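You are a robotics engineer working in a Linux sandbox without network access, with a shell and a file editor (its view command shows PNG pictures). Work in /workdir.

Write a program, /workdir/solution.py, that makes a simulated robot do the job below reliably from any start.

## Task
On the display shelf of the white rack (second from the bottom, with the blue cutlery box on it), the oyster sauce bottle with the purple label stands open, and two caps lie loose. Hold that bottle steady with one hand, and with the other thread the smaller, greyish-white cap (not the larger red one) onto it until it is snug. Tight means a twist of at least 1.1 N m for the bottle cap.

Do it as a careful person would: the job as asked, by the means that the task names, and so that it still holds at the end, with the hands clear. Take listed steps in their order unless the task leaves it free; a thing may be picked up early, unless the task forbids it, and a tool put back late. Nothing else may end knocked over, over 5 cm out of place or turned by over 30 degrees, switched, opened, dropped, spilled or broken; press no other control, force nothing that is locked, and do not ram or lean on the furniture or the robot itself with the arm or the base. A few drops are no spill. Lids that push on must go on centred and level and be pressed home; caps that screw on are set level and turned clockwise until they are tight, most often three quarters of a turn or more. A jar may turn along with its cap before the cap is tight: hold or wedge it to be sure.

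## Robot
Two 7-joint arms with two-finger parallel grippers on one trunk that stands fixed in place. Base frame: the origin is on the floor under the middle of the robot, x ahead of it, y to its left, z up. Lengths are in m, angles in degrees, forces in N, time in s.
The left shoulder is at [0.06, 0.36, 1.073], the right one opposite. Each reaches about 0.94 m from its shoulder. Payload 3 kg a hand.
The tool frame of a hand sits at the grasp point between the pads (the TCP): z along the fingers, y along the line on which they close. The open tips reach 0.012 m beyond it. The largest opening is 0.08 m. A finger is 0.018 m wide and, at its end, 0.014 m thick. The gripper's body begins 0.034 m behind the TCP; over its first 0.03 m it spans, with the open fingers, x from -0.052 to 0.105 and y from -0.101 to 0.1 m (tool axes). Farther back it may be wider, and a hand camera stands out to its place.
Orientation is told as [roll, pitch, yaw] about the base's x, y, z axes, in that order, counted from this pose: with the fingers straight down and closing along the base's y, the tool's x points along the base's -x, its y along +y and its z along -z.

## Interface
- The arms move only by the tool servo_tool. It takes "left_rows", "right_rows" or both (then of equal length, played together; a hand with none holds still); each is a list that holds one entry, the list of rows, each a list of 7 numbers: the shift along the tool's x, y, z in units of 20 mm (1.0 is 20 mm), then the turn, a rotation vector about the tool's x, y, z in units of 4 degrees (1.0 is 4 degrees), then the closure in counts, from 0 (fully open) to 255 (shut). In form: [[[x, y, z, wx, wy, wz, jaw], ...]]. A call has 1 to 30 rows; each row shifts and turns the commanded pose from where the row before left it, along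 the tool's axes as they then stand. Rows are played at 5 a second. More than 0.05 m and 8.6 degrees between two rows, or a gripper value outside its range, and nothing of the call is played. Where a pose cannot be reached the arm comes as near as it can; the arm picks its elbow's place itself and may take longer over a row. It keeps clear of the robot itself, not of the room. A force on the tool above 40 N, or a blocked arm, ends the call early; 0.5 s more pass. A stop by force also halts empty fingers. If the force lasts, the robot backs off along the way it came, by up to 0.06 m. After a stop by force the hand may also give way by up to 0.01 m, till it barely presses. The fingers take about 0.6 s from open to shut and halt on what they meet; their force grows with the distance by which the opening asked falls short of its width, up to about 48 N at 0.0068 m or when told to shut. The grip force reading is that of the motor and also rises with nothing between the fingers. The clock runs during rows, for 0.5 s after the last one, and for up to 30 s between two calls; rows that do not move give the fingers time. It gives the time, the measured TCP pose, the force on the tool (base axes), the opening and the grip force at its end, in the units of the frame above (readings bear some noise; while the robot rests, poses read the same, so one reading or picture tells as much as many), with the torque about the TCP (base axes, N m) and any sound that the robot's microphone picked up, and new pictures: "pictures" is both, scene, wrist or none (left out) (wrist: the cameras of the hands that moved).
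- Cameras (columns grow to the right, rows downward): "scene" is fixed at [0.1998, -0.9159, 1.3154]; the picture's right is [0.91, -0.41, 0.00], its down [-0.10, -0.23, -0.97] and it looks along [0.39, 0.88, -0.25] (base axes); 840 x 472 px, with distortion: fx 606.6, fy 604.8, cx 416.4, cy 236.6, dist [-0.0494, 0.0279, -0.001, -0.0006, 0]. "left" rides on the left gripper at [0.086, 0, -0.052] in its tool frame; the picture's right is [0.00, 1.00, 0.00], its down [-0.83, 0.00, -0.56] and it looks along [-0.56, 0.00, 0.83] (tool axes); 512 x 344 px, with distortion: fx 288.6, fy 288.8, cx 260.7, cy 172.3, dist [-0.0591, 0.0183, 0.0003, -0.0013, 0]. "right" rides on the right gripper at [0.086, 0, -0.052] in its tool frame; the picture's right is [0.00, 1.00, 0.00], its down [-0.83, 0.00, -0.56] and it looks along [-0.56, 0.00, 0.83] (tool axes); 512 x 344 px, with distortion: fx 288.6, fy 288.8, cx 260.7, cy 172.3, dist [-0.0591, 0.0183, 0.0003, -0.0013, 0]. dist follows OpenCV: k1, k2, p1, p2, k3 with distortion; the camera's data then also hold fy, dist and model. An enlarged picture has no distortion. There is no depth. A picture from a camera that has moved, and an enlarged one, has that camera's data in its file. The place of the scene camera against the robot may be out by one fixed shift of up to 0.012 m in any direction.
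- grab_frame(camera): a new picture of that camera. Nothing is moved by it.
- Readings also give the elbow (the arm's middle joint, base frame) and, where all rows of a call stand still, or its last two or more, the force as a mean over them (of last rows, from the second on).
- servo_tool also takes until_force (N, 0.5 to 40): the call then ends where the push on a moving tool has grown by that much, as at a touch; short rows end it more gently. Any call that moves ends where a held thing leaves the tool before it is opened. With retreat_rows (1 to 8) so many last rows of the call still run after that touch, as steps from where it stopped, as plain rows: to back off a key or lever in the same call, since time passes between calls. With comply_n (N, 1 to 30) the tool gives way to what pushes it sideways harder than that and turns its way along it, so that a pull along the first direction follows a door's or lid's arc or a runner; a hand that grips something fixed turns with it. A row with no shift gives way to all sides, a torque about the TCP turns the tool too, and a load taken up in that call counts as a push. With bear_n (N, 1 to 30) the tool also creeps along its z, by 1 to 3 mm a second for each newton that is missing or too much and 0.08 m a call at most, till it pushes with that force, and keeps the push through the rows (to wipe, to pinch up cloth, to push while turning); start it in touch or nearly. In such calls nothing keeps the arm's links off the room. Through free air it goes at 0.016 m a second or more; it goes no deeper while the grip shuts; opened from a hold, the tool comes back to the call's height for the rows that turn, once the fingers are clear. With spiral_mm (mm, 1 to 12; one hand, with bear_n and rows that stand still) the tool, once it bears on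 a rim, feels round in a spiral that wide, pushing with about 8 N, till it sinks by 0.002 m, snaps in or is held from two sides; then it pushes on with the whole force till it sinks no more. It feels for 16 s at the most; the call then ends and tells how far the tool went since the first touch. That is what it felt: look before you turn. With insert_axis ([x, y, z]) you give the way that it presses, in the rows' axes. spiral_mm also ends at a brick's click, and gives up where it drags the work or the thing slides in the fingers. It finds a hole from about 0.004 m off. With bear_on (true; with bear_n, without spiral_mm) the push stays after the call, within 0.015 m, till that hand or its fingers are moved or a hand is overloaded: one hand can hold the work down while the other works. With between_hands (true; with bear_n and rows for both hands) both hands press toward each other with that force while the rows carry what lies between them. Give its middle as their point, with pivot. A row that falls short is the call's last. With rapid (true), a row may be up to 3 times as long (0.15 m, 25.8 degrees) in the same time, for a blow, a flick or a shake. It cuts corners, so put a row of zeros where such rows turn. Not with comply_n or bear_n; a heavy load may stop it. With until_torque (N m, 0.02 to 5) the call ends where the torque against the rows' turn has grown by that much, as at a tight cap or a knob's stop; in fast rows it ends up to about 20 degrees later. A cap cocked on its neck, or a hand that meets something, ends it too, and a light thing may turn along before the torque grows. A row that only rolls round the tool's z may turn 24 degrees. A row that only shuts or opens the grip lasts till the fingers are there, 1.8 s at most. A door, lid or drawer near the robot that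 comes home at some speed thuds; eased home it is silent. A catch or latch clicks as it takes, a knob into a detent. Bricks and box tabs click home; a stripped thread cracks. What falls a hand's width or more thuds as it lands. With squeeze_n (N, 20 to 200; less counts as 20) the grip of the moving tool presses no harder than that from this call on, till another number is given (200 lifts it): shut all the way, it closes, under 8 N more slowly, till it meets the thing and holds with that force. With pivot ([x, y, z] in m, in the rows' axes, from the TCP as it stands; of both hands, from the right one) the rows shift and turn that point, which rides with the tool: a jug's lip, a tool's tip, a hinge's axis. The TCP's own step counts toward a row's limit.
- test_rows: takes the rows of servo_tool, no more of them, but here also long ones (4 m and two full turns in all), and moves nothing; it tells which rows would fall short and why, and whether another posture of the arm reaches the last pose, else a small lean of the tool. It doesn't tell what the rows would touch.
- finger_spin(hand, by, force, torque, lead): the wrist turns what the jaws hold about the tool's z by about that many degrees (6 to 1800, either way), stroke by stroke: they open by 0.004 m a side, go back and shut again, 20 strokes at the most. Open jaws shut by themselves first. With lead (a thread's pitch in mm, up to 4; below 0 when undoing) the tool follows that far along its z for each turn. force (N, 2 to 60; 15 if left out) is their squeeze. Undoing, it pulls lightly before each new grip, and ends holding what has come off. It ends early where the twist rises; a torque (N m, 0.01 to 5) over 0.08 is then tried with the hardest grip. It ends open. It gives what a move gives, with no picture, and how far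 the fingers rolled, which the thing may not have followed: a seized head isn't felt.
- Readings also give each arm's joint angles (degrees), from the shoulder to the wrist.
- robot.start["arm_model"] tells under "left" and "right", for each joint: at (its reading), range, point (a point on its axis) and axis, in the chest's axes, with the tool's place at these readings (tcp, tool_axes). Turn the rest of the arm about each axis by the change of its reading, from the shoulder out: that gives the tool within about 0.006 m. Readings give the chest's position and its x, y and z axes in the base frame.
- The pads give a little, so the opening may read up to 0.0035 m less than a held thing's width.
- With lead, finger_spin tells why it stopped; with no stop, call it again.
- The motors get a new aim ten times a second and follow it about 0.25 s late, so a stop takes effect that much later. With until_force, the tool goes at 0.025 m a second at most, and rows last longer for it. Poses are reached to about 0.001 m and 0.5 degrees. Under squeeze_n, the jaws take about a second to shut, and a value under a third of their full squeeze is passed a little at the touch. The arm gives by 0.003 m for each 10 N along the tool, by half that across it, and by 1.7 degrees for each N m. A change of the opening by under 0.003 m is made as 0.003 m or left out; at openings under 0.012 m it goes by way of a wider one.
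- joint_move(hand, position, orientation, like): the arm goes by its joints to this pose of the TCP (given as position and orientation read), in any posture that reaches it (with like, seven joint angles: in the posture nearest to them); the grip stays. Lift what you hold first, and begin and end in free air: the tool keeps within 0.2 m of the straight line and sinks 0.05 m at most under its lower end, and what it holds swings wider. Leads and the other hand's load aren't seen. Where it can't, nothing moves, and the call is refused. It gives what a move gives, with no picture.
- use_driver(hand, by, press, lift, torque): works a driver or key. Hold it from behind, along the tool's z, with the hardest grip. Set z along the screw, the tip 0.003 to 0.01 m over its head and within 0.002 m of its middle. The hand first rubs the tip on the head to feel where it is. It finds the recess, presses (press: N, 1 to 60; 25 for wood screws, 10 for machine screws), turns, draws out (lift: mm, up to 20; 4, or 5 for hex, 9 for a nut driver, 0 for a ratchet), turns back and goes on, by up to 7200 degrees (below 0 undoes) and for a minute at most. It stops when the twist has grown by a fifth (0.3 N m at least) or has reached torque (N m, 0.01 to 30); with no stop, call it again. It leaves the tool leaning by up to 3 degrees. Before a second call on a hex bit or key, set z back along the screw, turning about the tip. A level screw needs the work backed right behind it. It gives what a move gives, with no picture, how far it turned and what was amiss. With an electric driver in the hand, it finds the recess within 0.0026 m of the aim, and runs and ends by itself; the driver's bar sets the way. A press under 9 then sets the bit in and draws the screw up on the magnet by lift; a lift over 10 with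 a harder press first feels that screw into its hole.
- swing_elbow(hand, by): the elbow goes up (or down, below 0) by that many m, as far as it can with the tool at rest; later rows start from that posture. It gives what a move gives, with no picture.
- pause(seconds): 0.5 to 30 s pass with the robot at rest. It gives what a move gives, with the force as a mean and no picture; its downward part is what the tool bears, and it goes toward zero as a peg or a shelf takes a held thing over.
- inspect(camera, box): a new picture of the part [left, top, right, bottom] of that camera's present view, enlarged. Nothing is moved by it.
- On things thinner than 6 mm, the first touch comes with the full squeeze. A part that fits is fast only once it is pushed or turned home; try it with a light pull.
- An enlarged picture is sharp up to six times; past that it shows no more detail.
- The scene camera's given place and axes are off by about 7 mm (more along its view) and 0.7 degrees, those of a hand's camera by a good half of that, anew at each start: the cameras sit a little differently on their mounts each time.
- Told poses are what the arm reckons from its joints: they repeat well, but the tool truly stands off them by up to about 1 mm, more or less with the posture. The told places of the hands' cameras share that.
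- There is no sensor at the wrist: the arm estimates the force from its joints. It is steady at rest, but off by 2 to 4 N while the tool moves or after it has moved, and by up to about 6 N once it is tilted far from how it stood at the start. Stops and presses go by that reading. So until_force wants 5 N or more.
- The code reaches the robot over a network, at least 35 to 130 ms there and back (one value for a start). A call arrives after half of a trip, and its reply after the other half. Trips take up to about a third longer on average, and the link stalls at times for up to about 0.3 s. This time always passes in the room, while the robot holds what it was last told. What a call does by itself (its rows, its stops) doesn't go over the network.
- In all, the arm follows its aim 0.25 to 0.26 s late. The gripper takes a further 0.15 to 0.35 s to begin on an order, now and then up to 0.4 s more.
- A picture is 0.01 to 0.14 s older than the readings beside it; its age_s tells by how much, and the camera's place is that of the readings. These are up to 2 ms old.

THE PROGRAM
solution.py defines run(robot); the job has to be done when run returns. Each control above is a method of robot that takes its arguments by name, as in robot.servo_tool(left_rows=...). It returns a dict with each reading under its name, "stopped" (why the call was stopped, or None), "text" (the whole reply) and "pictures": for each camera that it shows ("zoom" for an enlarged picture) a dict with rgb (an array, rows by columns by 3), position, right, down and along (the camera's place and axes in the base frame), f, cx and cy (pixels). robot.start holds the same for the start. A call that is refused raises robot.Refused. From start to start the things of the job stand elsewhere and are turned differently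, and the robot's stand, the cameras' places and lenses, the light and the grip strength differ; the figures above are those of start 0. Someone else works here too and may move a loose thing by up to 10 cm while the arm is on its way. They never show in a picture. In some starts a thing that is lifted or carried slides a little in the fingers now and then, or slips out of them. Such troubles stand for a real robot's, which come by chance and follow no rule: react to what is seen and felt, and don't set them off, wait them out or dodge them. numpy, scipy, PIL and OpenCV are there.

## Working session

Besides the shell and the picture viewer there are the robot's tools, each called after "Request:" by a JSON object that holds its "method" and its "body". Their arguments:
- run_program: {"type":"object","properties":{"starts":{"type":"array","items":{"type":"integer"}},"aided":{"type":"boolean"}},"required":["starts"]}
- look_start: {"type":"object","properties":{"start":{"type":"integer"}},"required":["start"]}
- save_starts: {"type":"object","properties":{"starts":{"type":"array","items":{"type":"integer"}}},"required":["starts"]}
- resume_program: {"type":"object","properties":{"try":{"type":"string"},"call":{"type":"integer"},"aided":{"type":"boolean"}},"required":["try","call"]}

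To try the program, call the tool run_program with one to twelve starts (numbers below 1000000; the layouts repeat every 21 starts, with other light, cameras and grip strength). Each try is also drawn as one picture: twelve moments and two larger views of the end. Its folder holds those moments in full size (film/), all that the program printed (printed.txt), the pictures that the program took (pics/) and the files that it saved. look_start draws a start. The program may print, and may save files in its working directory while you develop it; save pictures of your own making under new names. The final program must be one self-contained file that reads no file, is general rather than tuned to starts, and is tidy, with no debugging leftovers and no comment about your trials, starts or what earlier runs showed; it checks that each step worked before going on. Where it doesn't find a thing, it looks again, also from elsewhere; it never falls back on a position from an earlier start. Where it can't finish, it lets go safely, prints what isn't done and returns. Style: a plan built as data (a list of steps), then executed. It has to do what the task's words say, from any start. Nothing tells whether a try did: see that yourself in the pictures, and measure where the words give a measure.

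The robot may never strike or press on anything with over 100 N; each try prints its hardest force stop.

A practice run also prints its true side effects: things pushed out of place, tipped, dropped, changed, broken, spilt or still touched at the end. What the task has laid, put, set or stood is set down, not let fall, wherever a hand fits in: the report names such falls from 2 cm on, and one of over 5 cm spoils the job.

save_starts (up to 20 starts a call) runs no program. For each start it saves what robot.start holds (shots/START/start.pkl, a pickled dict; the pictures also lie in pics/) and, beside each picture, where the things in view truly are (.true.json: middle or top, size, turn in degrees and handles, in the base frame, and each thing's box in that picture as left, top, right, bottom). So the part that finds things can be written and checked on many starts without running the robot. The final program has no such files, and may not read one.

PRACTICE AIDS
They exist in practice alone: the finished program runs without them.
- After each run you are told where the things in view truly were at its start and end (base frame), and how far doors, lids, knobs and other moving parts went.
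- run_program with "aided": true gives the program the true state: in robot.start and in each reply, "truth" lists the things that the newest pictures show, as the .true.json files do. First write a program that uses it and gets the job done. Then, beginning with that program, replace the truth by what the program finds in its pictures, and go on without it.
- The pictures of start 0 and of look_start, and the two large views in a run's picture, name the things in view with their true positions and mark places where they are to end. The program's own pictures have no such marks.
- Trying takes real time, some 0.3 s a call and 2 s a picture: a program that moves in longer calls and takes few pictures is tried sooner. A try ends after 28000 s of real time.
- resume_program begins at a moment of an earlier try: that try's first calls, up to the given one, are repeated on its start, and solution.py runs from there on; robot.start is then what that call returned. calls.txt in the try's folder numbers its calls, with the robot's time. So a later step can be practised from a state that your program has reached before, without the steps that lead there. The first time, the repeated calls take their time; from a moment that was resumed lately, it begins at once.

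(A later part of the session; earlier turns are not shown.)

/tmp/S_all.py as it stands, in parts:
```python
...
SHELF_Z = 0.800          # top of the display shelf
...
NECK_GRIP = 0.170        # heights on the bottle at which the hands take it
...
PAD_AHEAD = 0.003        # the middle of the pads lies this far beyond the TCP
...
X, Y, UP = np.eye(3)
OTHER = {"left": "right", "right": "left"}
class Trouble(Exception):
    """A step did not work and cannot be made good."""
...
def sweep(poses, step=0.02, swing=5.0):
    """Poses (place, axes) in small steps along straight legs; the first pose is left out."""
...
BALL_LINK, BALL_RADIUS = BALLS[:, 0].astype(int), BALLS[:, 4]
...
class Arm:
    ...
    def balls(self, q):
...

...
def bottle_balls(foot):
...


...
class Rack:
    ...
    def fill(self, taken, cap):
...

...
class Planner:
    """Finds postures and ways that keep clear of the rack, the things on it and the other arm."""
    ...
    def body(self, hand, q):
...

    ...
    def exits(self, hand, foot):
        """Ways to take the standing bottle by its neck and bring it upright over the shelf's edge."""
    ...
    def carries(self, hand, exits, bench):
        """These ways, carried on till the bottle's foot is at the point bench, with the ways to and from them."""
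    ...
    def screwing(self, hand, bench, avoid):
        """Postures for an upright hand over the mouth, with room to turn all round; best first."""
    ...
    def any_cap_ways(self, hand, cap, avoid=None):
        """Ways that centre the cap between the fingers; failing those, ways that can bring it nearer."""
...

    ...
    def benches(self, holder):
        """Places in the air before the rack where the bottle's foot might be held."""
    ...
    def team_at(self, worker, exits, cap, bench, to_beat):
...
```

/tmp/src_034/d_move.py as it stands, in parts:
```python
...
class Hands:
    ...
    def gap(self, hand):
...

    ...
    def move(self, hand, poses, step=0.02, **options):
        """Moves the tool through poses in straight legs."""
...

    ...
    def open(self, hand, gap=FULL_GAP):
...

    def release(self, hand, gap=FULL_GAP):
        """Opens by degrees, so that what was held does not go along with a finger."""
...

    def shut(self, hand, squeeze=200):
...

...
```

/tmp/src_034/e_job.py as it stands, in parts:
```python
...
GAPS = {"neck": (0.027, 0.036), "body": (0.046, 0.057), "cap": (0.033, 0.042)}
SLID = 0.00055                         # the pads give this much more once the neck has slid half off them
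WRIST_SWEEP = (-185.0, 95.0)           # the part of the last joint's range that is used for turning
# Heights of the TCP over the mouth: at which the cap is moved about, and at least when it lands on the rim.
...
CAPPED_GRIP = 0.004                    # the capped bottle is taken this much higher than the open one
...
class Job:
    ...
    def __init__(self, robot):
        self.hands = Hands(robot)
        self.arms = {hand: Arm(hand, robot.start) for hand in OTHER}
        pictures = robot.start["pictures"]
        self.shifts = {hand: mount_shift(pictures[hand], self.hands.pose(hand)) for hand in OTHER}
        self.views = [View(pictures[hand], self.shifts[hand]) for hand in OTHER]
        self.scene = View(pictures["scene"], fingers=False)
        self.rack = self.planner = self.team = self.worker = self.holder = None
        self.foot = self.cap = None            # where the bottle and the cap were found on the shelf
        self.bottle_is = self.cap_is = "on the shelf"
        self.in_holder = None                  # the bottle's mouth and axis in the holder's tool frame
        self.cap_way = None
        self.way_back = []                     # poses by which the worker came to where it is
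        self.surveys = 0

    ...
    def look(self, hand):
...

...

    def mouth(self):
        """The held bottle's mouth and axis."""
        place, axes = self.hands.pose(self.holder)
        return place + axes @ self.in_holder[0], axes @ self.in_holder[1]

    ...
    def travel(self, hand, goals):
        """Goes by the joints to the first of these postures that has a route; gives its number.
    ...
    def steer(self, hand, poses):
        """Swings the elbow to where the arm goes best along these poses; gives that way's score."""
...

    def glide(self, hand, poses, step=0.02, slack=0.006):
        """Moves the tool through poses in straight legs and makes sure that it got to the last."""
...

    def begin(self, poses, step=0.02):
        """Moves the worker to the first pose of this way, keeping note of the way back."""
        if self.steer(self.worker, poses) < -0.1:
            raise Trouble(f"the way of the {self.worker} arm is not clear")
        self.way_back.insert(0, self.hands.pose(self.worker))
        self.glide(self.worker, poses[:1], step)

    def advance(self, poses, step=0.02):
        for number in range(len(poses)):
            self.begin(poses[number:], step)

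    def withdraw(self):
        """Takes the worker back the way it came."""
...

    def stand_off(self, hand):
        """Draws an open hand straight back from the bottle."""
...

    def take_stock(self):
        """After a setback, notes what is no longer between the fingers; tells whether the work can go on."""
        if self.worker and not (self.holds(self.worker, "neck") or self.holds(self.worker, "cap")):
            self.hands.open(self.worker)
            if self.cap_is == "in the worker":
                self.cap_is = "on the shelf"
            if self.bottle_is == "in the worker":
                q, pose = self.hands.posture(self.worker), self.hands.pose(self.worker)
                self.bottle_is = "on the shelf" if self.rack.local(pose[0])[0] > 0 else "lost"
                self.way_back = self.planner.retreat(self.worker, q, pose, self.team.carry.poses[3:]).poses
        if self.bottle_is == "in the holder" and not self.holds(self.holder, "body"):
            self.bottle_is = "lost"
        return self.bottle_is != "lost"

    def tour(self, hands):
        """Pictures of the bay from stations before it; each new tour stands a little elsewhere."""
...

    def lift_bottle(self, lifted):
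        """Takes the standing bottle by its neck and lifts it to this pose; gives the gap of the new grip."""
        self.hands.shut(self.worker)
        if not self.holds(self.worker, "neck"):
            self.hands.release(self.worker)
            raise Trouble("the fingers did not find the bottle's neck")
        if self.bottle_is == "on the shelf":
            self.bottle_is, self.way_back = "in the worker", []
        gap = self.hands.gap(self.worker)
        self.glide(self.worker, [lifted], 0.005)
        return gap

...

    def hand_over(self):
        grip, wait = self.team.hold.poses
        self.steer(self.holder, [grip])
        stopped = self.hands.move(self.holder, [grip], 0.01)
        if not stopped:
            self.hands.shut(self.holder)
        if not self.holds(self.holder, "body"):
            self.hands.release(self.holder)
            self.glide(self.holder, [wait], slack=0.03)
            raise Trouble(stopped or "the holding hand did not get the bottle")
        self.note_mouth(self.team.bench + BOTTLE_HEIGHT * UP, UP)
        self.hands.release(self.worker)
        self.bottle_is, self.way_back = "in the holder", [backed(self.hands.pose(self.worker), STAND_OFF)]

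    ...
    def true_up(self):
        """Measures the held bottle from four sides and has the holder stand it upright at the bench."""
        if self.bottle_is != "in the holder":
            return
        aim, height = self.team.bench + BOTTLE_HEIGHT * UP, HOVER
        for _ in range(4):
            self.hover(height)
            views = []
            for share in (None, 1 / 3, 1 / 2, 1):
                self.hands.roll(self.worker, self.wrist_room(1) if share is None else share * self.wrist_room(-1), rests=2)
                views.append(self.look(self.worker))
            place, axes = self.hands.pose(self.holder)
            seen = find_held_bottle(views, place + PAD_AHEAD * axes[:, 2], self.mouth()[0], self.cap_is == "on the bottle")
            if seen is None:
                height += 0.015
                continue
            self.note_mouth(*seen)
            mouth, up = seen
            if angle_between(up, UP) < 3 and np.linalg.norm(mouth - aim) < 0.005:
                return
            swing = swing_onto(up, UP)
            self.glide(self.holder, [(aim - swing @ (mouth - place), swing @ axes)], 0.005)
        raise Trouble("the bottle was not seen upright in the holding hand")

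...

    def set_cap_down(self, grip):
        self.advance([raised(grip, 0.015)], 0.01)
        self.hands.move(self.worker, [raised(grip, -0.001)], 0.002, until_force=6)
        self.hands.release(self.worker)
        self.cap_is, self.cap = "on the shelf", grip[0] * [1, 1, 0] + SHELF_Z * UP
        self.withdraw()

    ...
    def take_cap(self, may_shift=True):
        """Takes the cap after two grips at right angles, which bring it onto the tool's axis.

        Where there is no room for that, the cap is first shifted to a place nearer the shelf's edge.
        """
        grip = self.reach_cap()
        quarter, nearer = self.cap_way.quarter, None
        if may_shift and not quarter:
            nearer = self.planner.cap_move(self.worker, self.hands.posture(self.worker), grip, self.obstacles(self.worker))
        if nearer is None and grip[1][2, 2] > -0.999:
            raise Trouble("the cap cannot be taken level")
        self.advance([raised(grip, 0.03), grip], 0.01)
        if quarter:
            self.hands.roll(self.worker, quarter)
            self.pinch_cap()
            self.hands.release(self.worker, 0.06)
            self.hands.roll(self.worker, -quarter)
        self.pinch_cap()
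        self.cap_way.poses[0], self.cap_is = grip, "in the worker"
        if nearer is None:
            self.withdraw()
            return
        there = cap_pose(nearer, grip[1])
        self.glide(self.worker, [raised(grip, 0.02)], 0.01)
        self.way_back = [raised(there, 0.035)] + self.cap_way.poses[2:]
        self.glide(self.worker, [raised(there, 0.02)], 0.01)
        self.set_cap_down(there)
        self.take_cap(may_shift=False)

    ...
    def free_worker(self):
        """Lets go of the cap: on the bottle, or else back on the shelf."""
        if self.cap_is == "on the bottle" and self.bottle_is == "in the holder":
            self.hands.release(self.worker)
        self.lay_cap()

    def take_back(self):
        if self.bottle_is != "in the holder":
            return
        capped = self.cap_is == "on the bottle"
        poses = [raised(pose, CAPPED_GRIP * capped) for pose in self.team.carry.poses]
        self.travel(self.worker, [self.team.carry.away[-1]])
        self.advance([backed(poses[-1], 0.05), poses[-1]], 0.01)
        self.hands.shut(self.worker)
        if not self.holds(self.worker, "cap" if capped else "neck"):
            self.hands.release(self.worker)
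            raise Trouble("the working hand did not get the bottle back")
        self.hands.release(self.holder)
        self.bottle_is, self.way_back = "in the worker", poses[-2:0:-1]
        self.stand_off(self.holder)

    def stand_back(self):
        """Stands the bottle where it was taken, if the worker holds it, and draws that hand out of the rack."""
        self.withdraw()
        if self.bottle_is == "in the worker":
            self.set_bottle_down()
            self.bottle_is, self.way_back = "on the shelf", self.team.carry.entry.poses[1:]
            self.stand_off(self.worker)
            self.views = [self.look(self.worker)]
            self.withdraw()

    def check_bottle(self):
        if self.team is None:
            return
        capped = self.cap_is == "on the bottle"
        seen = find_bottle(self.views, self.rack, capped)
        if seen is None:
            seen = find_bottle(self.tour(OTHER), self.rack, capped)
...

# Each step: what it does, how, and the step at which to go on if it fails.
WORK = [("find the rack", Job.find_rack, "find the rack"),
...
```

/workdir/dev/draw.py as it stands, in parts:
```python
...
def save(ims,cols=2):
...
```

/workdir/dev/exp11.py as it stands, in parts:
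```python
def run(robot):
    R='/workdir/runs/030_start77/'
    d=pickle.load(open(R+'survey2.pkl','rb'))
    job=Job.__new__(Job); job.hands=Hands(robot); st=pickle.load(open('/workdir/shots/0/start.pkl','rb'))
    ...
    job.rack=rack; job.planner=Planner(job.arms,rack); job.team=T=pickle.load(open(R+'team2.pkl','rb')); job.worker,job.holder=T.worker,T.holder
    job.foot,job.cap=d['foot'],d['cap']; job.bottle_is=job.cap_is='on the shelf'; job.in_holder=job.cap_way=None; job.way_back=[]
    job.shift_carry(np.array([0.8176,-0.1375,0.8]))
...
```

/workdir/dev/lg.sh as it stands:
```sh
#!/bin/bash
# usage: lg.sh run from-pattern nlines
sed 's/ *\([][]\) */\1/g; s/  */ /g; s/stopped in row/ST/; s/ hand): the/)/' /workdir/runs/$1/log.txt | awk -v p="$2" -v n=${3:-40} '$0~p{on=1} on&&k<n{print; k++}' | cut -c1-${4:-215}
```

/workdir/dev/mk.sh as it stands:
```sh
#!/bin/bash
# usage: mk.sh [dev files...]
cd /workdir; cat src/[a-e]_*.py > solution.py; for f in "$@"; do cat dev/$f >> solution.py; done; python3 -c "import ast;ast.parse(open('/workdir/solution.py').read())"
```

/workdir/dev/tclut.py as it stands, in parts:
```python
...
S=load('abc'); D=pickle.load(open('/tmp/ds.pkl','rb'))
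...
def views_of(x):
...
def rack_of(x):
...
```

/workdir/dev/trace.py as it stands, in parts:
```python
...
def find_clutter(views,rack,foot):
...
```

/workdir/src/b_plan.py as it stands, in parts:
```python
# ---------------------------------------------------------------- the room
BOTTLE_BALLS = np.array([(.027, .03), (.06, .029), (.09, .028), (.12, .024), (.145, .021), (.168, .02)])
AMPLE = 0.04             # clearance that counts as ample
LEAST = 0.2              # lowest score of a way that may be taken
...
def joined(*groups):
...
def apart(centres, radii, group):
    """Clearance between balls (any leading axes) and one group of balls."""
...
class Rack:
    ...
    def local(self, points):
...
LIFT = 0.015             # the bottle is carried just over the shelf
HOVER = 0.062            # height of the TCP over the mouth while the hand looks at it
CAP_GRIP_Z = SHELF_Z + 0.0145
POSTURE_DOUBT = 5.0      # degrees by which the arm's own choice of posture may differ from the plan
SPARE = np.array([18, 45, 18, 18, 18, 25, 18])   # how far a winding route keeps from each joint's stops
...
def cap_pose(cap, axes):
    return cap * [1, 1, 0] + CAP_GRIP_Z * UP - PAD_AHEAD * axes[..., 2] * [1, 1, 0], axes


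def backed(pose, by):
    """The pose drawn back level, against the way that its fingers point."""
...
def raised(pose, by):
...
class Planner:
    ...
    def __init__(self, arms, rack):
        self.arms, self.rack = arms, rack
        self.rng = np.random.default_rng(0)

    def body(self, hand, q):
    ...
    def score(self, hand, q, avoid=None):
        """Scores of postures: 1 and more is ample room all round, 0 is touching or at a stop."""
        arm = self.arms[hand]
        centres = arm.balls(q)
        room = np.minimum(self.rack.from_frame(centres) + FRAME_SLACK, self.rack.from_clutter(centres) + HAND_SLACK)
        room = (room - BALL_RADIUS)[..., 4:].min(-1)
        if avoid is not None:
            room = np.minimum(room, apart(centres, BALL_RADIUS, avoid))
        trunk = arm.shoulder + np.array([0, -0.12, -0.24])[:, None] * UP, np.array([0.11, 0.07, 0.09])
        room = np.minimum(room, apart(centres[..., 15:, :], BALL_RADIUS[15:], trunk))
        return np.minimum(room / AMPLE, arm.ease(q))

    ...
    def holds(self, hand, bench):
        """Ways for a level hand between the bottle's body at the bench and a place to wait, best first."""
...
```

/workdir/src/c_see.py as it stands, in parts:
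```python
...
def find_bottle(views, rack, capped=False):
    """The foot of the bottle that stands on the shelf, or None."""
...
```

```bash
cd /workdir && grep -E "rack |team" runs/027_start57/log.txt; dev/lg.sh 027_start57 "bring the bottle out" 16 200; echo; dev/lg.sh 027_start51 "bring the bottle out" 8 200; echo; dev/lg.sh 030_start72 "bring the bottle out" 12 200; cat runs/027_start57/printed.txt
```

```text
   rack 0.25 [0.446  0.2175 0.    ] foot [ 0.7884 -0.0632  0.8   ] cap [ 0.5673 -0.066   0.8   ]
   team right 0.57 [0.3  0.3  0.84] carry 0.57 dip 20 legs 7 entry 0.64 cap 0.68 q 90
   rack 0.25 [0.446  0.2125 0.    ] foot [ 0.7901 -0.0639  0.8   ] cap [ 0.5673 -0.068   0.8   ]
   team left 0.61 [ 0.3  -0.2   0.84] carry 0.61 dip 30 legs 8 entry 0.67 cap 0.78 q -90
== bring the bottle out
158 t258 servo l{'squeeze_n': 200}[0.7915 -0.0655 0.9714]gap 0.0319/0.0800 g46 F[0.4 -0.2 -1.1]Tz 0.07/-0.38 q7 -170 sc 1.00 b ([0.793, -0.066, 0.891], -53.0, 0) c ([0.739, -0.186, 0.831], 150.0, 90) 
159 t259 servo l[0.792 -0.0655 0.9862]gap 0.0319/0.0800 g46 F[0.5 0.3 -6.5]Tz 0.04/-0.38 q7 -168 sc 0.62 b ([0.793, -0.066, 0.906], -53.0, 0) c ([0.739, -0.186, 0.831], 150.0, 90) 
160 t261 servo l[0.7466 -0.0601 0.9863]gap 0.0319/0.0800 g46 F[1. -0.2 -4.7]Tz 0.21/-0.37 q7 -174 sc 0.60 b ([0.747, -0.061, 0.906], -53.0, 0) c ([0.739, -0.186, 0.831], 150.0, 90) 
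161 t263 servo l[0.658 -0.1584 0.9871]gap 0.0319/0.0800 g46 F[2.1 -0.2 -4.5]Tz 0.06/-0.39 q7 -188 sc 0.59 b ([0.659, -0.159, 0.907], -77.0, 0) c ([0.739, -0.186, 0.831], 150.0, 90) 
162 t264 servo l[0.613 -0.2164 0.986]gap 0.0319/0.0800 g46 F[0.8 -0.6 -3.6]Tz 0.16/-0.35 q7 -187 sc 0.60 b ([0.613, -0.217, 0.906], -86.0, 0) c ([0.739, -0.186, 0.831], 150.0, 90) 
163 t266 servo l[0.5283 -0.2401 0.9871]gap 0.0319/0.0800 g46 F[0.9 -0.2 -4.4]Tz 0.02/-0.16 q7 -183 sc 0.67 b ([0.529, -0.241, 0.906], -108.0, 0) c ([0.57, -0.07, 0.807], -90.0, 0) 
164 t268 servo l[0.408 -0.3049 0.9867]gap 0.0000/0.0800 g35 F[1. -1.3 1.2]Tz 0.18/-0.21 q7 -180 sc 0.72 b ([0.441, -0.238, 0.877], -86.0, 48) c ([0.57, -0.07, 0.807], -90.0, 0) ST 7 (left) held thing 
!! TROUBLE ST 7 (left) held thing left the tool; the commanded pose is now the measured one
 cpu 0.0
165 t270 servo l[0.4077 -0.3048 0.9867]gap 0.0800/0.0800 g0 F[1.6 -0.8 0.9]Tz 0.05/-0.22 q7 -180 sc 0.72 b ([0.441, -0.238, 0.877], -86.0, 48) c ([0.57, -0.07, 0.807], -90.0, 0) 
== find the bottle and the cap
166 t272 servo l[0.5279 -0.2408 0.9874]gap 0.0800/0.0800 g0 F[0.5 -1.5 0.4]Tz 0.07/-0.21 q7 -177 sc 0.65 b ([0.441, -0.237, 0.877], -85.0, 48) c ([0.57, -0.07, 0.807], -90.0, 0) 
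167 t274 servo l[0.6133 -0.2154 0.987]gap 0.0800/0.0800 g0 F[-0.3 0.1 -0.8]Tz 0.17/-0.17 q7 -178 sc 0.58 b ([0.441, -0.236, 0.876], -84.0, 49) c ([0.739, -0.186, 0.831], 150.0, 90) 
168 t275 servo l[0.6582 -0.1585 0.9868]gap 0.0800/0.0800 g0 F[1.3 -1.1 -1.7]Tz 0.10/-0.21 q7 -175 sc 0.63 b ([0.441, -0.236, 0.876], -84.0, 49) c ([0.739, -0.186, 0.831], 150.0, 90) 
169 t277 servo l[0.7457 -0.0605 0.9868]gap 0.0800/0.0800 g0 F[0.3 -1.3 -2.2]Tz 0.26/-0.22 q7 -168 sc 0.57 b ([0.441, -0.235, 0.876], -78.0, 49) c ([0.739, -0.186, 0.831], 150.0, 90) 

== bring the bottle out
 72 t116 servo r{'squeeze_n': 200}[0.8651 -0.5331 0.9715]gap 0.0316/0.0799 g49 F[3.5 0.8 -1.2]Tz -0.21/-0.16 q7 93 sc 0.17 b ([0.868, -0.534, 0.891], 93.0, 0) c ([0.745, -0.583, 0.831], 105.0, 90) 
 73 t117 servo r[0.8653 -0.5336 0.9811]gap 0.0332/0.0799 g0 F[3. -0.7 -2.]Tz -0.09/-0.18 q7 94 sc -0.05 b ([0.868, -0.534, 0.89], 91.0, 0) c ([0.745, -0.583, 0.831], 105.0, 90) ST 3 (right) arm was bl
!! TROUBLE ST 3 (right) arm was blocked (forearm on something outside); the commanded pose is now the measured one
 cpu 0.0
== find the bottle and the cap
 74 t118 servo r[0.8631 -0.5337 0.9803]gap 0.0311/0.0799 g49 F[5.6 0.8 8.9]Tz -0.12/-0.21 q7 93 sc -0.06 b ([0.867, -0.534, 0.891], 91.0, 1) c ([0.745, -0.583, 0.831], 105.0, 90) ST 2 (right) arm was 
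!! TROUBLE ST 2 (right) arm was blocked (forearm on something outside); the commanded pose is now the measured one

== bring the bottle out
 65 t101 servo r{'squeeze_n': 200}[0.8672 -0.5302 0.9725]gap 0.0322/0.0799 g36 F[-1.5 2.3 0.1]Tz -0.34/-0.57 q7 -132 sc 0.95 b ([0.868, -0.533, 0.89], 93.0, 0) c ([0.745, -0.583, 0.831], 105.0, 90) 
 66 t102 servo r[0.8666 -0.5319 0.9856]gap 0.0322/0.0799 g36 F[-1. 2.2 -7.1]Tz -0.25/-0.59 q7 -132 sc 0.60 b ([0.868, -0.534, 0.904], 93.0, 1) c ([0.745, -0.583, 0.831], 105.0, 90) 
 67 t104 servo r[0.8362 -0.4985 0.9874]gap 0.0322/0.0799 g36 F[1.2 0.6 -4.6]Tz -0.26/-0.66 q7 -131 sc 0.59 b ([0.838, -0.501, 0.905], 93.0, 0) c ([0.745, -0.583, 0.831], 105.0, 90) 
 68 t106 servo r[0.784 -0.3555 0.9864]gap 0.0322/0.0799 g36 F[-0.1 2.7 -5.9]Tz -0.39/-0.61 q7 -132 sc 1.00 b ([0.786, -0.358, 0.904], 103.0, 0) c ([0.707, -0.382, 0.807], -135.0, 0) 
 69 t108 servo r[0.7167 -0.2708 0.9864]gap 0.0322/0.0799 g36 F[-0.1 1.5 -2.7]Tz -0.37/-0.51 q7 -141 sc 0.76 b ([0.719, -0.272, 0.901], 123.0, 1) c ([0.707, -0.382, 0.807], -135.0, 0) 
 70 t109 servo r[0.6169 -0.2244 0.9869]gap 0.0319/0.0799 g36 F[0.5 1.3 -4.9]Tz -0.24/-0.30 q7 -138 sc 1.00 b ([0.619, -0.226, 0.899], 117.0, 1) c ([0.707, -0.382, 0.807], -135.0, 0) 
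 71 t113 servo r[0.5969 0. 1.0908]gap 0.0317/0.0799 g36 F[0.3 1.8 -2.8]Tz -0.19/-0.65 q7 -157 sc 0.78 b ([0.599, -0.001, 1.002], 160.0, 1) c None 
 cpu 0.2
== hold the bottle steady
 72 t116 servo l[0.5995 0.0043 0.9798]gap 0.0799/0.0317 g0 F[-0.1 0.5 -1.2]Tz -0.47/-0.23 q7 -155 sc 1.08 b ([0.6, -0.002, 1.003], 160.0, 1) c ([0.707, -0.382, 0.807], -135.0, 0) 
 73 t118 servo l{'squeeze_n': 200}[0.5996 0.0042 0.9796]gap 0.0533/0.0319 g36 F[-0.2 0.4 -1.8]Tz -0.38/-0.27 q7 -155 sc 1.11 b ([0.601, -0.001, 1.003], 160.0, 1) c ([0.707, -0.382, 0.807], -135.0, 0) 
Could not bring the arms into place: the right arm has no clear way
Could not bring the bottle out: stopped in row 7 (left hand): the held thing left the tool; the commanded pose is now the measured one
Could not find the bottle and the cap: the bottle was not seen on the shelf
Could not find the bottle and the cap: the bottle was not seen on the shelf
Could not find the bottle and the cap: the bottle was not seen on the shelf
Could not find the bottle and the cap: the bottle was not seen on the shelf
Could not find the bottle and the cap: the bottle was not seen on the shelf
Could not find the bottle and the cap: the bottle was not seen on the shelf
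Not done: find the bottle and the cap; bring the arms into place; reach for the bottle; bring the bottle out; hold the bottle steady; find the cap; pick up the cap; hold the bottle upright under the cap; set the cap on the bottle; run the cap down its thread; tighten the cap
```

```bash
cd /workdir && ls runs/027_start57/film | head -20; python3 - <<'E'
from PIL import Image
import glob
fs=sorted(glob.glob('/workdir/runs/027_start57/film/*'))
im=Image.open('/workdir/runs/027_start57/film.png'); print(im.size)
im.resize((1024,800)).save('/tmp/v.png')
E
```

```text
00_0s.png
01_24s.png
02_76s.png
03_114s.png
04_143s.png
05_206s.png
06_258s.png
07_321s.png
08_400s.png
09_586s.png
10_725s.png
11_873s.png
(1280, 1000)
```

View /tmp/v.png

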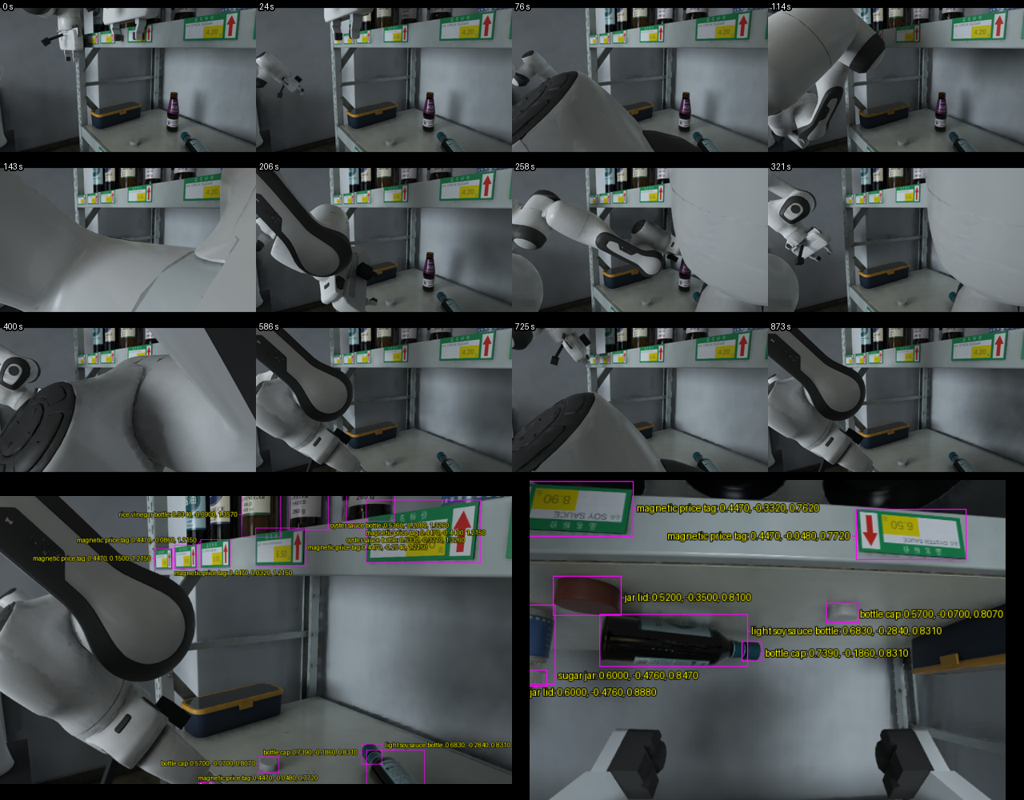

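```bash
cd /workdir && cp -r src /tmp/src_040 && python3 - <<'E'
import re
p='src/b_plan.py'; s=open(p).read()
s=s.replace('''        arm = self.arms[hand]
        centres = arm.balls(q)
        room = np.minimum(self.rack.from_frame''','''        arm, q = self.arms[hand], np.asarray(q)
        if q[..., 0].size > 2 * BATCH:
            batches = np.array_split(q.reshape(-1, 7), q[..., 0].size // BATCH)
            return np.concatenate([self.score(hand, batch, avoid) for batch in batches]).reshape(q.shape[:-1])
        centres = arm.balls(q)
        room = np.minimum(self.rack.from_frame''')
s=s.replace('''        trunk = arm.shoulder + np.array([0, -0.12, -0.24])[:, None] * UP, np.array([0.11, 0.07, 0.09])
        room = np.minimum(room, apart(centres[..., 15:, :], BALL_RADIUS[15:], trunk))
''','''        room = np.minimum(room, apart(centres[..., 15:, :], BALL_RADIUS[15:], self.trunk))
''')
s=s.replace('''        self.rng = np.random.default_rng(0)
''','''        self.trunk = joined(*[(arm.shoulder + SHOULDER_BALLS[:, :1] * UP, SHOULDER_BALLS[:, 1]) for arm in arms.values()])
        self.rng = np.random.default_rng(0)
''')
s=s.replace('''AMPLE = 0.04 ''','''SHOULDER_BALLS = np.array([(0, .11), (-.12, .07), (-.24, .09)])   # the servo keeps the hands out of these
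AMPLE = 0.04 ''')
s=s.replace('''BOTTLE_BALLS = np.array(''','''# Upright stacks of balls, as height and radius.
BOTTLE_BALLS = np.array(''')
s=s.replace('''CAP_GRIP_Z = SHELF_Z + 0.0145
''','''FINGERTIP = np.array([0.009, 0, 0.012])   # the corner of a fingertip in the tool's axes
TIP_CLEARANCE = 0.0025   # the fingers take the cap with their tips this high over the shelf
BATCH = 500              # postures are scored so many at a time
''')
s=s.replace('''    return cap * [1, 1, 0] + CAP_GRIP_Z * UP - PAD_AHEAD * axes[..., 2] * [1, 1, 0], axes
''','''    return raised(((cap - PAD_AHEAD * axes[..., 2]) * [1, 1, 0], axes),
                  SHELF_Z + TIP_CLEARANCE + np.abs(axes[..., 2, :]) @ FINGERTIP)
''')
open(p,'w').write(s)

p='src/e_job.py'; s=open(p).read()
a=s.index("    def lift_bottle(self, lifted):"); b=s.index("    def hand_over(self):")
s=s[:a]+'''    def grip_top(self):
        """Shuts the worker's fingers on the bottle's neck, or on the cap once that is on it."""
        self.hands.shut(self.worker)
        if not self.holds(self.worker, "cap" if self.capped() else "neck"):
            self.hands.release(self.worker)
            raise Trouble("the fingers did not get the top of the bottle")
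        self.bottle_is, self.way_back, self.firm_gap = "in the worker", [], self.hands.gap(self.worker)

    def lift_bottle(self, grip):
        self.grip_top()
        self.glide(self.worker, [raised(grip, LIFT)], 0.005)

    def set_bottle_down(self):
        pose = self.hands.pose(self.worker)
        self.hands.move(self.worker, [raised(pose, SHELF_Z + NECK_GRIP - 0.012 - pose[0][2])], 0.002, until_force=8)
        self.hands.release(self.worker)

    def retake_bottle(self):
        """Stands the bottle down, looks where it is and takes it anew."""
        self.set_bottle_down()
        place, axes = self.hands.pose(self.worker)
        self.glide(self.worker, [backed((place, axes), 0.06)], 0.01, slack=0.03)
        foot = find_bottle([self.look(self.worker)], self.rack, self.capped())
        if foot is None or np.linalg.norm((foot - place)[:2]) > 0.06:
            raise Trouble("the bottle slipped from the fingers")
        grip = self.top_grip((foot + NECK_GRIP * UP - PAD_AHEAD * axes[:, 2], axes))
        self.glide(self.worker, [backed(grip, 0.04), grip], 0.01)
        self.lift_bottle(grip)

    def top_grip(self, pose):
        return raised(pose, CAPPED_GRIP * self.capped())

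    def slid(self):
        return self.firm_gap - self.hands.gap(self.worker) > SLID

    def carry_on(self, poses, count):
        """Takes the bottle through the first few poses of this way, or as far as it stays in the fingers."""
        self.check_way(poses)
        try:
            self.glide(self.worker, poses[:count], 0.01 if count == 1 else 0.02, 0.006 if count == len(poses) else 0.015)
        except Trouble:
            if not self.slid():
                raise

    def carry(self, outward):
        """Carries the bottle to the bench or back, in short stages while it is near the shelf.

        Whenever it has slid in the fingers, it is stood down well within the shelf's edge and taken anew.
        """
        poses = [self.top_grip(pose) for pose in self.team.carry.poses[1:]]
        stages = poses[:1] + sweep(poses, 0.05, 15)
        places = np.array([place for place, _ in stages])
        depths = self.rack.local(places)[:, 0]
        at = np.linalg.norm(places - self.hands.pose(self.worker)[0], axis=-1).argmin()
        for _ in range(len(stages) + 24):
            ahead = range(at + 1, len(stages)) if outward else range(at - 1, -1, -1)
            if not ahead:
                return
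            if not self.slid():
                count = next(n for n, k in enumerate(ahead, 1) if depths[k] > NEAR_SHELF or k == ahead[-1])
                self.carry_on([stages[k] for k in ahead], count)
                at = ahead[count - 1]
                continue
            safe = max((k for k in range(at + 1) if depths[k] > WELL_ON_SHELF), default=0)
            if safe < at and self.holds_top():
                self.glide(self.worker, [raised(pose, LIFT) for pose in stages[safe:at + 1][::-1]], 0.01, slack=0.015)
                at = safe
            self.retake_bottle()
        raise Trouble("the bottle keeps sliding in the fingers")

    def bring_bottle(self):
        self.lift_bottle(self.team.carry.poses[0])
        self.carry(outward=True)
        if not self.holds_top():
            raise Trouble("the bottle slipped from the fingers")

'''+s[b:]
s=s.replace('''SLID = 0.00055                         # the pads give this much more once the neck has slid half off them
''','''SLID = 0.00065                         # the pads give this much more once the neck has slid half off them
NEAR_SHELF, WELL_ON_SHELF = -0.09, 0.045   # how far into the rack the bottle is
''')
s=s.replace('''        self.cap_way = None
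''','''        self.firm_gap = None                   # the worker's opening when it took the bottle
        self.cap_way = None
''')
s=s.replace('''    def mouth(self):
''','''    def holds_top(self):
        return self.holds(self.worker, "neck") or self.holds(self.worker, "cap")

    def capped(self):
        return self.cap_is == "on the bottle"

    def mouth(self):
''')
s=s.replace('''    def begin(self, poses, step=0.02):
        """Moves the worker to the first pose of this way, keeping note of the way back."""
        if self.steer(self.worker, poses) < -0.1:
            raise Trouble(f"the way of the {self.worker} arm is not clear")
        self.way_back.insert(0, self.hands.pose(self.worker))
        self.glide(self.worker, poses[:1], step)

    def advance(self, poses, step=0.02):
        for number in range(len(poses)):
            self.begin(poses[number:], step)
''','''    def check_way(self, poses):
        if self.steer(self.worker, poses) < -0.1:
            raise Trouble(f"the way of the {self.worker} arm is not clear")

    def advance(self, poses, step=0.02):
        """Moves the worker through these poses, keeping note of the way back."""
        for number, pose in enumerate(poses, 1):
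            self.check_way(poses[number - 1:])
            self.way_back.insert(0, self.hands.pose(self.worker))
            self.glide(self.worker, [pose], step, 0.006 if number == len(poses) else 0.015)
''')
s=s.replace('''if self.worker and not (self.holds(self.worker, "neck") or self.holds(self.worker, "cap")):''','''if self.worker and not self.holds_top():''')
s=s.replace('''self.mouth()[0], self.cap_is == "on the bottle")''','''self.mouth()[0], self.capped())''')
s=s.replace('''        if self.cap_is == "on the bottle" and self.bottle_is == "in the holder":''','''        if self.capped() and self.bottle_is == "in the holder":''')
a=s.index("    def take_back(self):"); b=s.index("# Each step: what it does")
s=s[:a]+'''    def take_back(self):
        if self.bottle_is != "in the holder":
            return
        grip = self.top_grip(self.team.carry.poses[-1])
        self.travel(self.worker, [self.team.carry.away[-1]])
        self.advance([backed(grip, 0.05), grip], 0.01)
        self.grip_top()
        self.hands.release(self.holder)
        self.stand_off(self.holder)

    def stand_back(self):
        """Stands the bottle where it was taken, if the worker holds it, and draws that hand out of the rack."""
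        if self.bottle_is == "in the worker":
            self.carry(outward=False)
            self.set_bottle_down()
            self.bottle_is, self.way_back = "on the shelf", self.team.carry.entry.poses[1:]
            self.stand_off(self.worker)
            self.views = [self.look(self.worker)]
        self.withdraw()

    def check_bottle(self):
        if self.home is None:
            return
        seen = find_bottle(self.views, self.rack, self.capped())
        if seen is None:
            seen = find_bottle(self.tour(OTHER), self.rack, self.capped())
        if seen is None or np.linalg.norm(seen - self.home) > 0.04:
            raise Trouble("the bottle was not seen standing there")


'''+s[b:]
s=s.replace('''        self.bottle_is = self.cap_is = "on the shelf"
''','''        self.home = None                       # where the bottle stood when it was first taken
        self.bottle_is = self.cap_is = "on the shelf"
''')
s=s.replace('''        self.lift_bottle(self.team.carry.poses[0])
''','''        self.lift_bottle(self.team.carry.poses[0])
        self.home = self.foot if self.home is None else self.home
''')
s=s.replace('''        self.advance([raised(grip, 0.03), grip], 0.01)
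        if quarter:''','''        self.advance([raised(grip, 0.03)], 0.01)
        self.lower_to(grip, 10)
        if quarter:''')
s=s.replace('''    def set_cap_down(self, grip):
        self.advance([raised(grip, 0.015)], 0.01)
        self.hands.move(self.worker, [raised(grip, -0.001)], 0.002, until_force=6)
''','''    def lower_to(self, pose, touch):
        """Eases the worker down to this pose, or till it touches with that force."""
        self.advance([raised(pose, 0.012)], 0.01)
        self.hands.move(self.worker, [pose], 0.002, until_force=touch)

    def set_cap_down(self, grip):
        self.lower_to(raised(grip, -0.001), 6)
''')
open(p,'w').write(s)
E
grep -n "CAP_GRIP_Z\|self.begin" src/*.py; dev/mk.sh; cat dev/t30.py; cat dev/pp.sh
```

```text
import sys,time,pickle,numpy as np
from tclut import *
np.set_printoptions(suppress=True,linewidth=200,precision=2)
want=list(map(int,sys.argv[1:]))
for lay in want:
    X=[x for x in D if x['s']%21==lay and x['name'].endswith('.0')][-1:]
    for x in X:
        rack=rack_of(x); foot=x['d']['foot']; cap=x['d']['cap']
        rack.fill(S.find_clutter(views_of(x),rack,foot),cap); P=S.Planner(arms,rack); out=[]; T=None
        for k in range(4):
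            t=time.time(); T=P.teamwork(foot,cap,T); out.append('%s %.0fs'%(T and '%.2f'%T.score,time.time()-t))
            if T and T.score>.55: break
        print(lay,x['name'],out,T and (T.worker,T.bench,len(T.carry.poses)),flush=True)
#!/bin/bash
# usage: pp.sh script "args A" "args B"
cd /workdir/dev; OMP_NUM_THREADS=1 python3 $1 $2 > /tmp/p1.txt 2>&1 & OMP_NUM_THREADS=1 python3 $1 $3 > /tmp/p2.txt 2>&1; wait; cat /tmp/p1.txt /tmp/p2.txt
```

```bash
cd /workdir && time dev/pp.sh t30.py "14 15 0 2 4 6 8 10 12 16" "18 19 1 3 5 7 9 11 13 17 20"
```

```text
14 029_start56.0 ['0.28 7s', '0.28 8s', '0.28 5s', '0.28 5s'] ('right', array([0.3 , 0.3 , 0.92]), 9)
15 029_start57.0 ['0.33 20s', '0.37 18s', '0.37 19s', '0.37 17s'] ('left', array([ 0.3 , -0.3 ,  0.92]), 8)
0 020_start42.0 ['0.82 1s'] ('left', array([0.55, 0.  , 0.84]), 5)
2 029_start65.0 ['0.64 7s'] ('right', array([ 0.5 , -0.1 ,  0.84]), 6)
4 020_start46.0 ['0.78 4s'] ('left', array([ 0.45, -0.1 ,  0.84]), 5)
6 025_start48.0 ['0.88 12s'] ('left', array([ 0.3 , -0.2 ,  0.84]), 5)
8 027_start50.0 ['0.63 6s'] ('left', array([0.45, 0.  , 0.84]), 7)
10 025_start52.0 ['0.69 10s'] ('right', array([0.35, 0.1 , 0.84]), 7)
12 025_start54.0 ['0.62 17s'] ('right', array([0.35, 0.1 , 0.84]), 7)
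16 027_start58.0 ['0.74 5s'] ('right', array([0.4 , 0.1 , 0.84]), 7)
18 029_start81.0 ['0.43 22s', '0.56 18s'] ('right', array([0.35, 0.3 , 0.84]), 9)
19 027_start61.0 ['0.45 28s', '0.48 10s', '0.48 3s', '0.48 3s'] ('right', array([0.35, 0.  , 0.84]), 8)
1 020_start43.0 ['0.67 6s'] ('right', array([0.4 , 0.1 , 0.84]), 7)
3 020_start45.0 ['0.78 3s'] ('right', array([0.5 , 0.  , 0.84]), 6)
5 020_start47.0 ['0.65 4s'] ('right', array([0.45, 0.1 , 0.84]), 7)
7 025_start49.0 ['0.78 3s'] ('right', array([0.5 , 0.  , 0.84]), 5)
9 029_start51.0 ['0.58 10s'] ('right', array([0.6 , 0.  , 0.92]), 7)
11 025_start53.0 ['0.82 2s'] ('right', array([0.5 , 0.  , 0.84]), 6)
13 025_start55.0 ['0.76 3s'] ('right', array([ 0.6 , -0.1 ,  0.84]), 5)
17 029_start59.0 ['0.76 4s'] ('right', array([0.4 , 0.1 , 0.84]), 5)
20 027_start62.0 ['0.88 2s'] ('right', array([0.5 , 0.  , 0.84]), 5)
real	2m55.080s
user	5m8.143s
sys	0m1.491s
```

```bash
cd /workdir && cat dev/load.py; cat dev/tclut.py | head -30; grep -H "team" runs/029_start57/log.txt runs/03*_start{77,98,119,78}/log.txt runs/029_start56/log.txt 2>/dev/null
```

```text
import glob,types,sys
def load(parts='abcdef'):
    S=types.ModuleType('S'); src=''.join(open(f).read() for f in sorted(glob.glob('/workdir/src/[a-z]_*.py')) if f.split('/')[-1][0] in parts)
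    open('/tmp/S_all.py','w').write(src); exec(compile(src,'/tmp/S_all.py','exec'),S.__dict__); return S
import sys,pickle,numpy as np,cv2,time
from load import load; from known import *; from ov import pic; from draw import save
from scipy import ndimage
np.set_printoptions(suppress=True,linewidth=200,precision=0)
S=load('abc'); D=pickle.load(open('/tmp/ds.pkl','rb'))
st=pickle.load(open('../shots/0/start.pkl','rb')); arms={h:S.Arm(h,st) for h in S.OTHER}
CYL={'sugar':(.153,-.691,.03,.097),'msg':(.161,-.764,.034,.144),'bamboo':(.164,-.83,.027,.108),'lid':(.073,-.565,.028,.021),'carton':(.256,-.98,.036,.233)}
a=np.linspace(0,2*np.pi,16,endpoint=False); ring=np.stack([np.cos(a),np.sin(a),0*a],-1)
OBJ={k:np.concatenate([[u,v,.8+z]+r*ring for z in (.005,h)]) for k,(u,v,r,h) in CYL.items()}
ax=np.array([np.cos(np.radians(60.)),np.sin(np.radians(60.)),0]); sd=np.array([-ax[1],ax[0],0]); c=np.array([.236,-.499,.831])
OBJ['lying']=np.concatenate([[c+t*ax+s*r*sd for t,r in((-.12,.032),(-.05,.032),(0.02,.032),(.12,.014)) for s in(1,-1)],[c+t*ax+r*S.UP for t,r in((-.12,.032),(0,.032),(.12,.014))]])
OBJ['box']=np.array([[.189+u,-.039-.046+0.07*u*-1,z] for z in(.805,.87) for u in np.linspace(-.13,.13,5)])
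def views_of(x):
    V=[]
    for s in x['shots']:
        kw={}
        v=S.View(pic(s['file']),x['d']['shifts'][s['hand']])
        if s['other'] is not None and hasattr(v,'hide'): v.hide(arms[S.OTHER[s['hand']]].balls(s['other']),S.BALL_RADIUS)
        V.append(v)
    return V
def rack_of(x):
    d=x['d']; rack=S.Rack(d['yaw'],0,0); rack.origin=d['origin']; return rack
def neck(rack,foot):
    c=rack.cells()[:,:,0]; d=np.linalg.norm((c-rack.local(foot))[...,:2],axis=-1); p=rack.passage+np.maximum(0,.02-rack.sample(rack.passage,foot[None])[0])*np.maximum(0,1-d/.08); i=np.unravel_index(d.argmin(),d.shape)
    for t in np.arange(.04,-.03,-.002):
        lab,_=ndimage.label(p>t,np.ones((3,3)))
        if lab[i] and lab[i] in lab[0]: return t
    return -.03
def rate(x,taken):
    rack=rack_of(x); l=LAY[str(x['s']%21)]; true=S.Rack(l['yaw'],l['front'],l['capv']+.285)
runs/029_start57/log.txt:   team left 0.55 [ 0.3  -0.3   0.92] carry 0.55 dip 30 legs 9 entry 0.63 hold 0.97
runs/029_start57/log.txt:   team left 0.51 [ 0.3  -0.3   0.92] carry 0.51 dip 30 legs 8 entry 0.53 hold 0.97
runs/030_start77/log.txt:   team right 0.23 [0.3  0.3  0.92] carry 0.23 dip 30 legs 10 entry 0.27 hold 0.61
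runs/032_start77/log.txt:   team right 0.35 [0.3  0.3  0.92] carry 0.35 dip 30 legs 11 entry 0.50 hold 0.61
runs/032_start98/log.txt:   team right 0.42 [0.3  0.3  0.92] carry 0.42 dip 30 legs 10 entry 0.43 hold 0.54
runs/032_start119/log.txt:   team right 0.38 [0.3  0.3  0.92] carry 0.38 dip 30 legs 12 entry 0.48 hold 0.67
runs/030_start78/log.txt:   team left 0.46 [ 0.3  -0.3   0.92] carry 0.46 dip 30 legs 9 entry 0.59 hold 0.97
runs/029_start56/log.txt:   team right 0.45 [0.3  0.3  0.92] carry 0.51 dip 30 legs 10 entry 0.54 hold 0.55
```

```bash
cd /workdir/dev && cat > t37.py <<'E'
import sys,time,pickle,numpy as np
from tclut import *
np.set_printoptions(suppress=True,linewidth=200,precision=2)
lay=int(sys.argv[1])
x=[x for x in D if x['s']%21==lay and x['name'].endswith('.0')][-1]
rack=rack_of(x); foot=x['d']['foot']; cap=x['d']['cap']
rack.fill(S.find_clutter(views_of(x),rack,foot),cap); P=S.Planner(arms,rack)
print(lay,'foot',foot,'cap',cap)
for hand in arms:
    caps=P.any_cap_ways(hand,cap); ex=P.exits(hand,foot) if caps else []
    print(hand,'caps',caps and round(caps[0].score,2),'exits',len(ex),ex and round(max(w.score for w in ex),2))
    if not ex: continue
    for bench in P.benches(S.OTHER[hand])[:30]:
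        ho=P.holds(S.OTHER[hand],bench)
        if not ho: continue
        ca=P.carries(hand,ex,bench)
        if not ca: continue
        holding=P.body(S.OTHER[hand],ho[0].trail[0]); sc=P.screwing(hand,bench,holding); cw=P.any_cap_ways(hand,cap,S.joined(holding,S.bottle_balls(bench)))
        T=P.team_at(hand,ex,cap,bench,.2)
        print('  ',bench,'hold %.2f carry %.2f screw %.2f cap %.2f team %.2f'%(ho[0].score,max(c.score for c in ca),sc[0].score if sc else 0,cw[0].score if cw else 0,T.score if T else 0))
E
./pp.sh t37.py 14 15
```

```text
14 foot [ 0.81 -0.14  0.8 ] cap [0.57 0.13 0.8 ]
left caps 0.87 exits 0 []
right caps 0.74 exits 2 0.36
   [0.3  0.   0.92] hold 0.70 carry -1.01 screw 0.78 cap 0.00 team 0.00
   [0.3  0.3  0.84] hold 0.83 carry -0.34 screw 0.58 cap 0.74 team 0.00
   [0.3  0.3  0.92] hold 0.56 carry 0.36 screw 0.45 cap 0.74 team 0.28
15 foot [ 0.79 -0.06  0.8 ] cap [ 0.57 -0.06  0.8 ]
left caps 0.76 exits 14 0.63
   [ 0.3  -0.2   0.84] hold 0.91 carry 0.51 screw 1.03 cap 0.76 team 0.00
   [ 0.3  -0.1   0.84] hold 1.10 carry 0.22 screw 1.15 cap 0.00 team 0.00
   [ 0.3  -0.2   0.92] hold 0.31 carry 0.47 screw 0.00 cap 0.71 team 0.00
   [ 0.3  -0.1   0.92] hold 0.93 carry 0.47 screw 0.85 cap 0.00 team 0.00
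   [0.3  0.   0.92] hold 1.03 carry -1.01 screw 0.83 cap 0.00 team 0.00
   [ 0.3  -0.3   0.84] hold 1.15 carry -0.10 screw 0.00 cap 0.76 team 0.00
   [ 0.3  -0.3   0.92] hold 0.97 carry 0.50 screw 0.85 cap 0.76 team 0.00
right caps 0.87 exits 27 0.72
   [ 0.3  -0.1   0.84] hold 0.66 carry 0.52 screw 1.13 cap 0.00 team 0.00
   [ 0.3  -0.1   0.92] hold 0.68 carry 0.02 screw 0.83 cap 0.00 team 0.00
   [0.3  0.3  0.84] hold 0.83 carry 0.33 screw 0.58 cap 0.87 team 0.33
```

```bash
cd /workdir/dev && sed 's/for bench in P.benches(S.OTHER\[hand\])\[:30\]:/for bench in np.column_stack(S.grid([.28,.32],np.arange(-.45,.46,.05),[.84,.92,1.0])):/; s/^        print(.  .,bench/        if T and T.score>.25: print("  ",bench/; s/^        holding=P.body/        if max(c.score for c in ca)<.25: continue\n        holding=P.body/' t37.py > t38.py && time ./pp.sh t38.py 14 15
```

```text
14 foot [ 0.81 -0.14  0.8 ] cap [0.57 0.13 0.8 ]
left caps 0.87 exits 0 []
right caps 0.74 exits 2 0.36
   [0.28 0.3  0.92] hold 0.57 carry 0.36 screw 0.73 cap 0.74 team 0.29
   [0.28 0.3  1.  ] hold 0.57 carry 0.36 screw 1.09 cap 0.74 team 0.36
   [0.32 0.3  0.92] hold 0.49 carry 0.36 screw 0.34 cap 0.74 team 0.28
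15 foot [ 0.79 -0.06  0.8 ] cap [ 0.57 -0.06  0.8 ]
left caps 0.76 exits 14 0.63
   [ 0.28 -0.3   1.  ] hold 0.36 carry 0.63 screw 0.00 cap 0.76 team 0.36
   [ 0.32 -0.3   0.92] hold 1.12 carry 0.56 screw 0.41 cap 0.76 team 0.26
right caps 0.87 exits 27 0.72
   [0.28 0.05 0.84] hold 0.27 carry 0.35 screw 1.15 cap 0.45 team 0.27
   [0.28 0.2  0.84] hold 0.35 carry 0.42 screw 0.91 cap 0.87 team 0.35
   [0.28 0.25 0.84] hold 0.48 carry 0.35 screw 0.52 cap 0.87 team 0.35
   [0.32 0.2  0.84] hold 0.39 carry 0.44 screw 0.40 cap 0.87 team 0.39
   [0.32 0.25 0.84] hold 0.52 carry 0.35 screw 0.25 cap 0.87 team 0.25
real	3m25.350s
user	4m5.814s
sys	0m0.336s
```

```bash
cd /workdir && sed -i 's/job.in_holder=job.cap_way=None/job.in_holder=job.cap_way=job.home=None/' dev/exp11.py && dev/mk.sh trace.py exp11.py
```

```text
(no output)
```

Request:
{"method": "resume_program", "body": {"try": "030_start77", "call": 129, "aided": true}}

```text
start 77: the program ran to its end; ended at 281 s after 41 calls; force stops 0; side effects: oyster was pushed out of place; oyster is still touched; picture: runs/041_start77/film.png
truly, at the start (base frame, m): oyster sauce bottle middle [0.819, -0.136, 0.89], turned 176.0 degrees; magnetic price tag middle [0.447, 0.114, 1.215], turned -90.0 degrees; magnetic price tag middle [0.447, -0.054, 1.215], turned -90.0 degrees; magnetic price tag middle [0.447, 0.232, 1.215], turned -90.0 degrees; magnetic price tag middle [0.447, -0.476, 1.215], turned -90.0 degrees; rice vinegar bottle middle [0.534, 0.11, 1.357], turned -77.0 degrees; oyster sauce bottle middle [0.536, -0.008, 1.326], turned -100.0 degrees; magnetic price tag middle [0.447, 0.35, 1.215], turned -90.0 degrees; dark soy sauce bottle middle [0.538, 0.235, 1.357], turned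 -89.0 degrees; oyster sauce bottle middle [0.533, -0.121, 1.326], turned -89.0 degrees; magnetic price tag middle [0.447, -0.24, 1.215], turned -90.0 degrees; rice vinegar bottle middle [0.642, 0.111, 1.357], turned -87.0 degrees; display carton flap middle [0.703, -0.565, 1.034], turned to -0.0 degrees (shut 0.0, open 170.0); sugar jar middle [0.539, -0.241, 1.283], turned -88.0 degrees; magnetic price tag middle [0.447, 0.152, 0.772], turned -90.0 degrees; bottle cap middle [0.57, 0.13, 0.807], turned -90.0 degrees
truly, at the end (base frame, m): oyster sauce bottle middle [0.3, 0.302, 1.009], turned -78.0 degrees; magnetic price tag middle [0.447, 0.35, 1.215], turned -90.0 degrees; magnetic price tag middle [0.447, 0.232, 1.215], turned -90.0 degrees; magnetic price tag middle [0.447, 0.114, 1.215], turned -90.0 degrees; dark soy sauce bottle middle [0.538, 0.235, 1.357], turned -89.0 degrees; display cutlery box lid middle [0.636, 0.376, 0.868], turned to -0.0 degrees (shut 0.0, open 110.0); bottle cap middle [0.57, 0.13, 0.807], turned -90.0 degrees; cutlery box middle [0.636, 0.376, 0.831], turned -85.0 degrees; rice vinegar bottle middle [0.534, 0.11, 1.357], turned -77.0 degrees; magnetic price tag middle [0.447, -0.054, 1.215], turned -90.0 degrees; oyster sauce bottle middle [0.536, -0.008, 1.326], turned -100.0 degrees
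truly, parts that move: display carton flap turns from 0 (shut) to 170 (open) degrees: -0 at the start, -0 to -0 on the way, -0 at the end; display cutlery box lid turns from 0 (shut) to 110 (open) degrees: -0 at the start, -0 to -0 on the way, -0 at the end
[]
```

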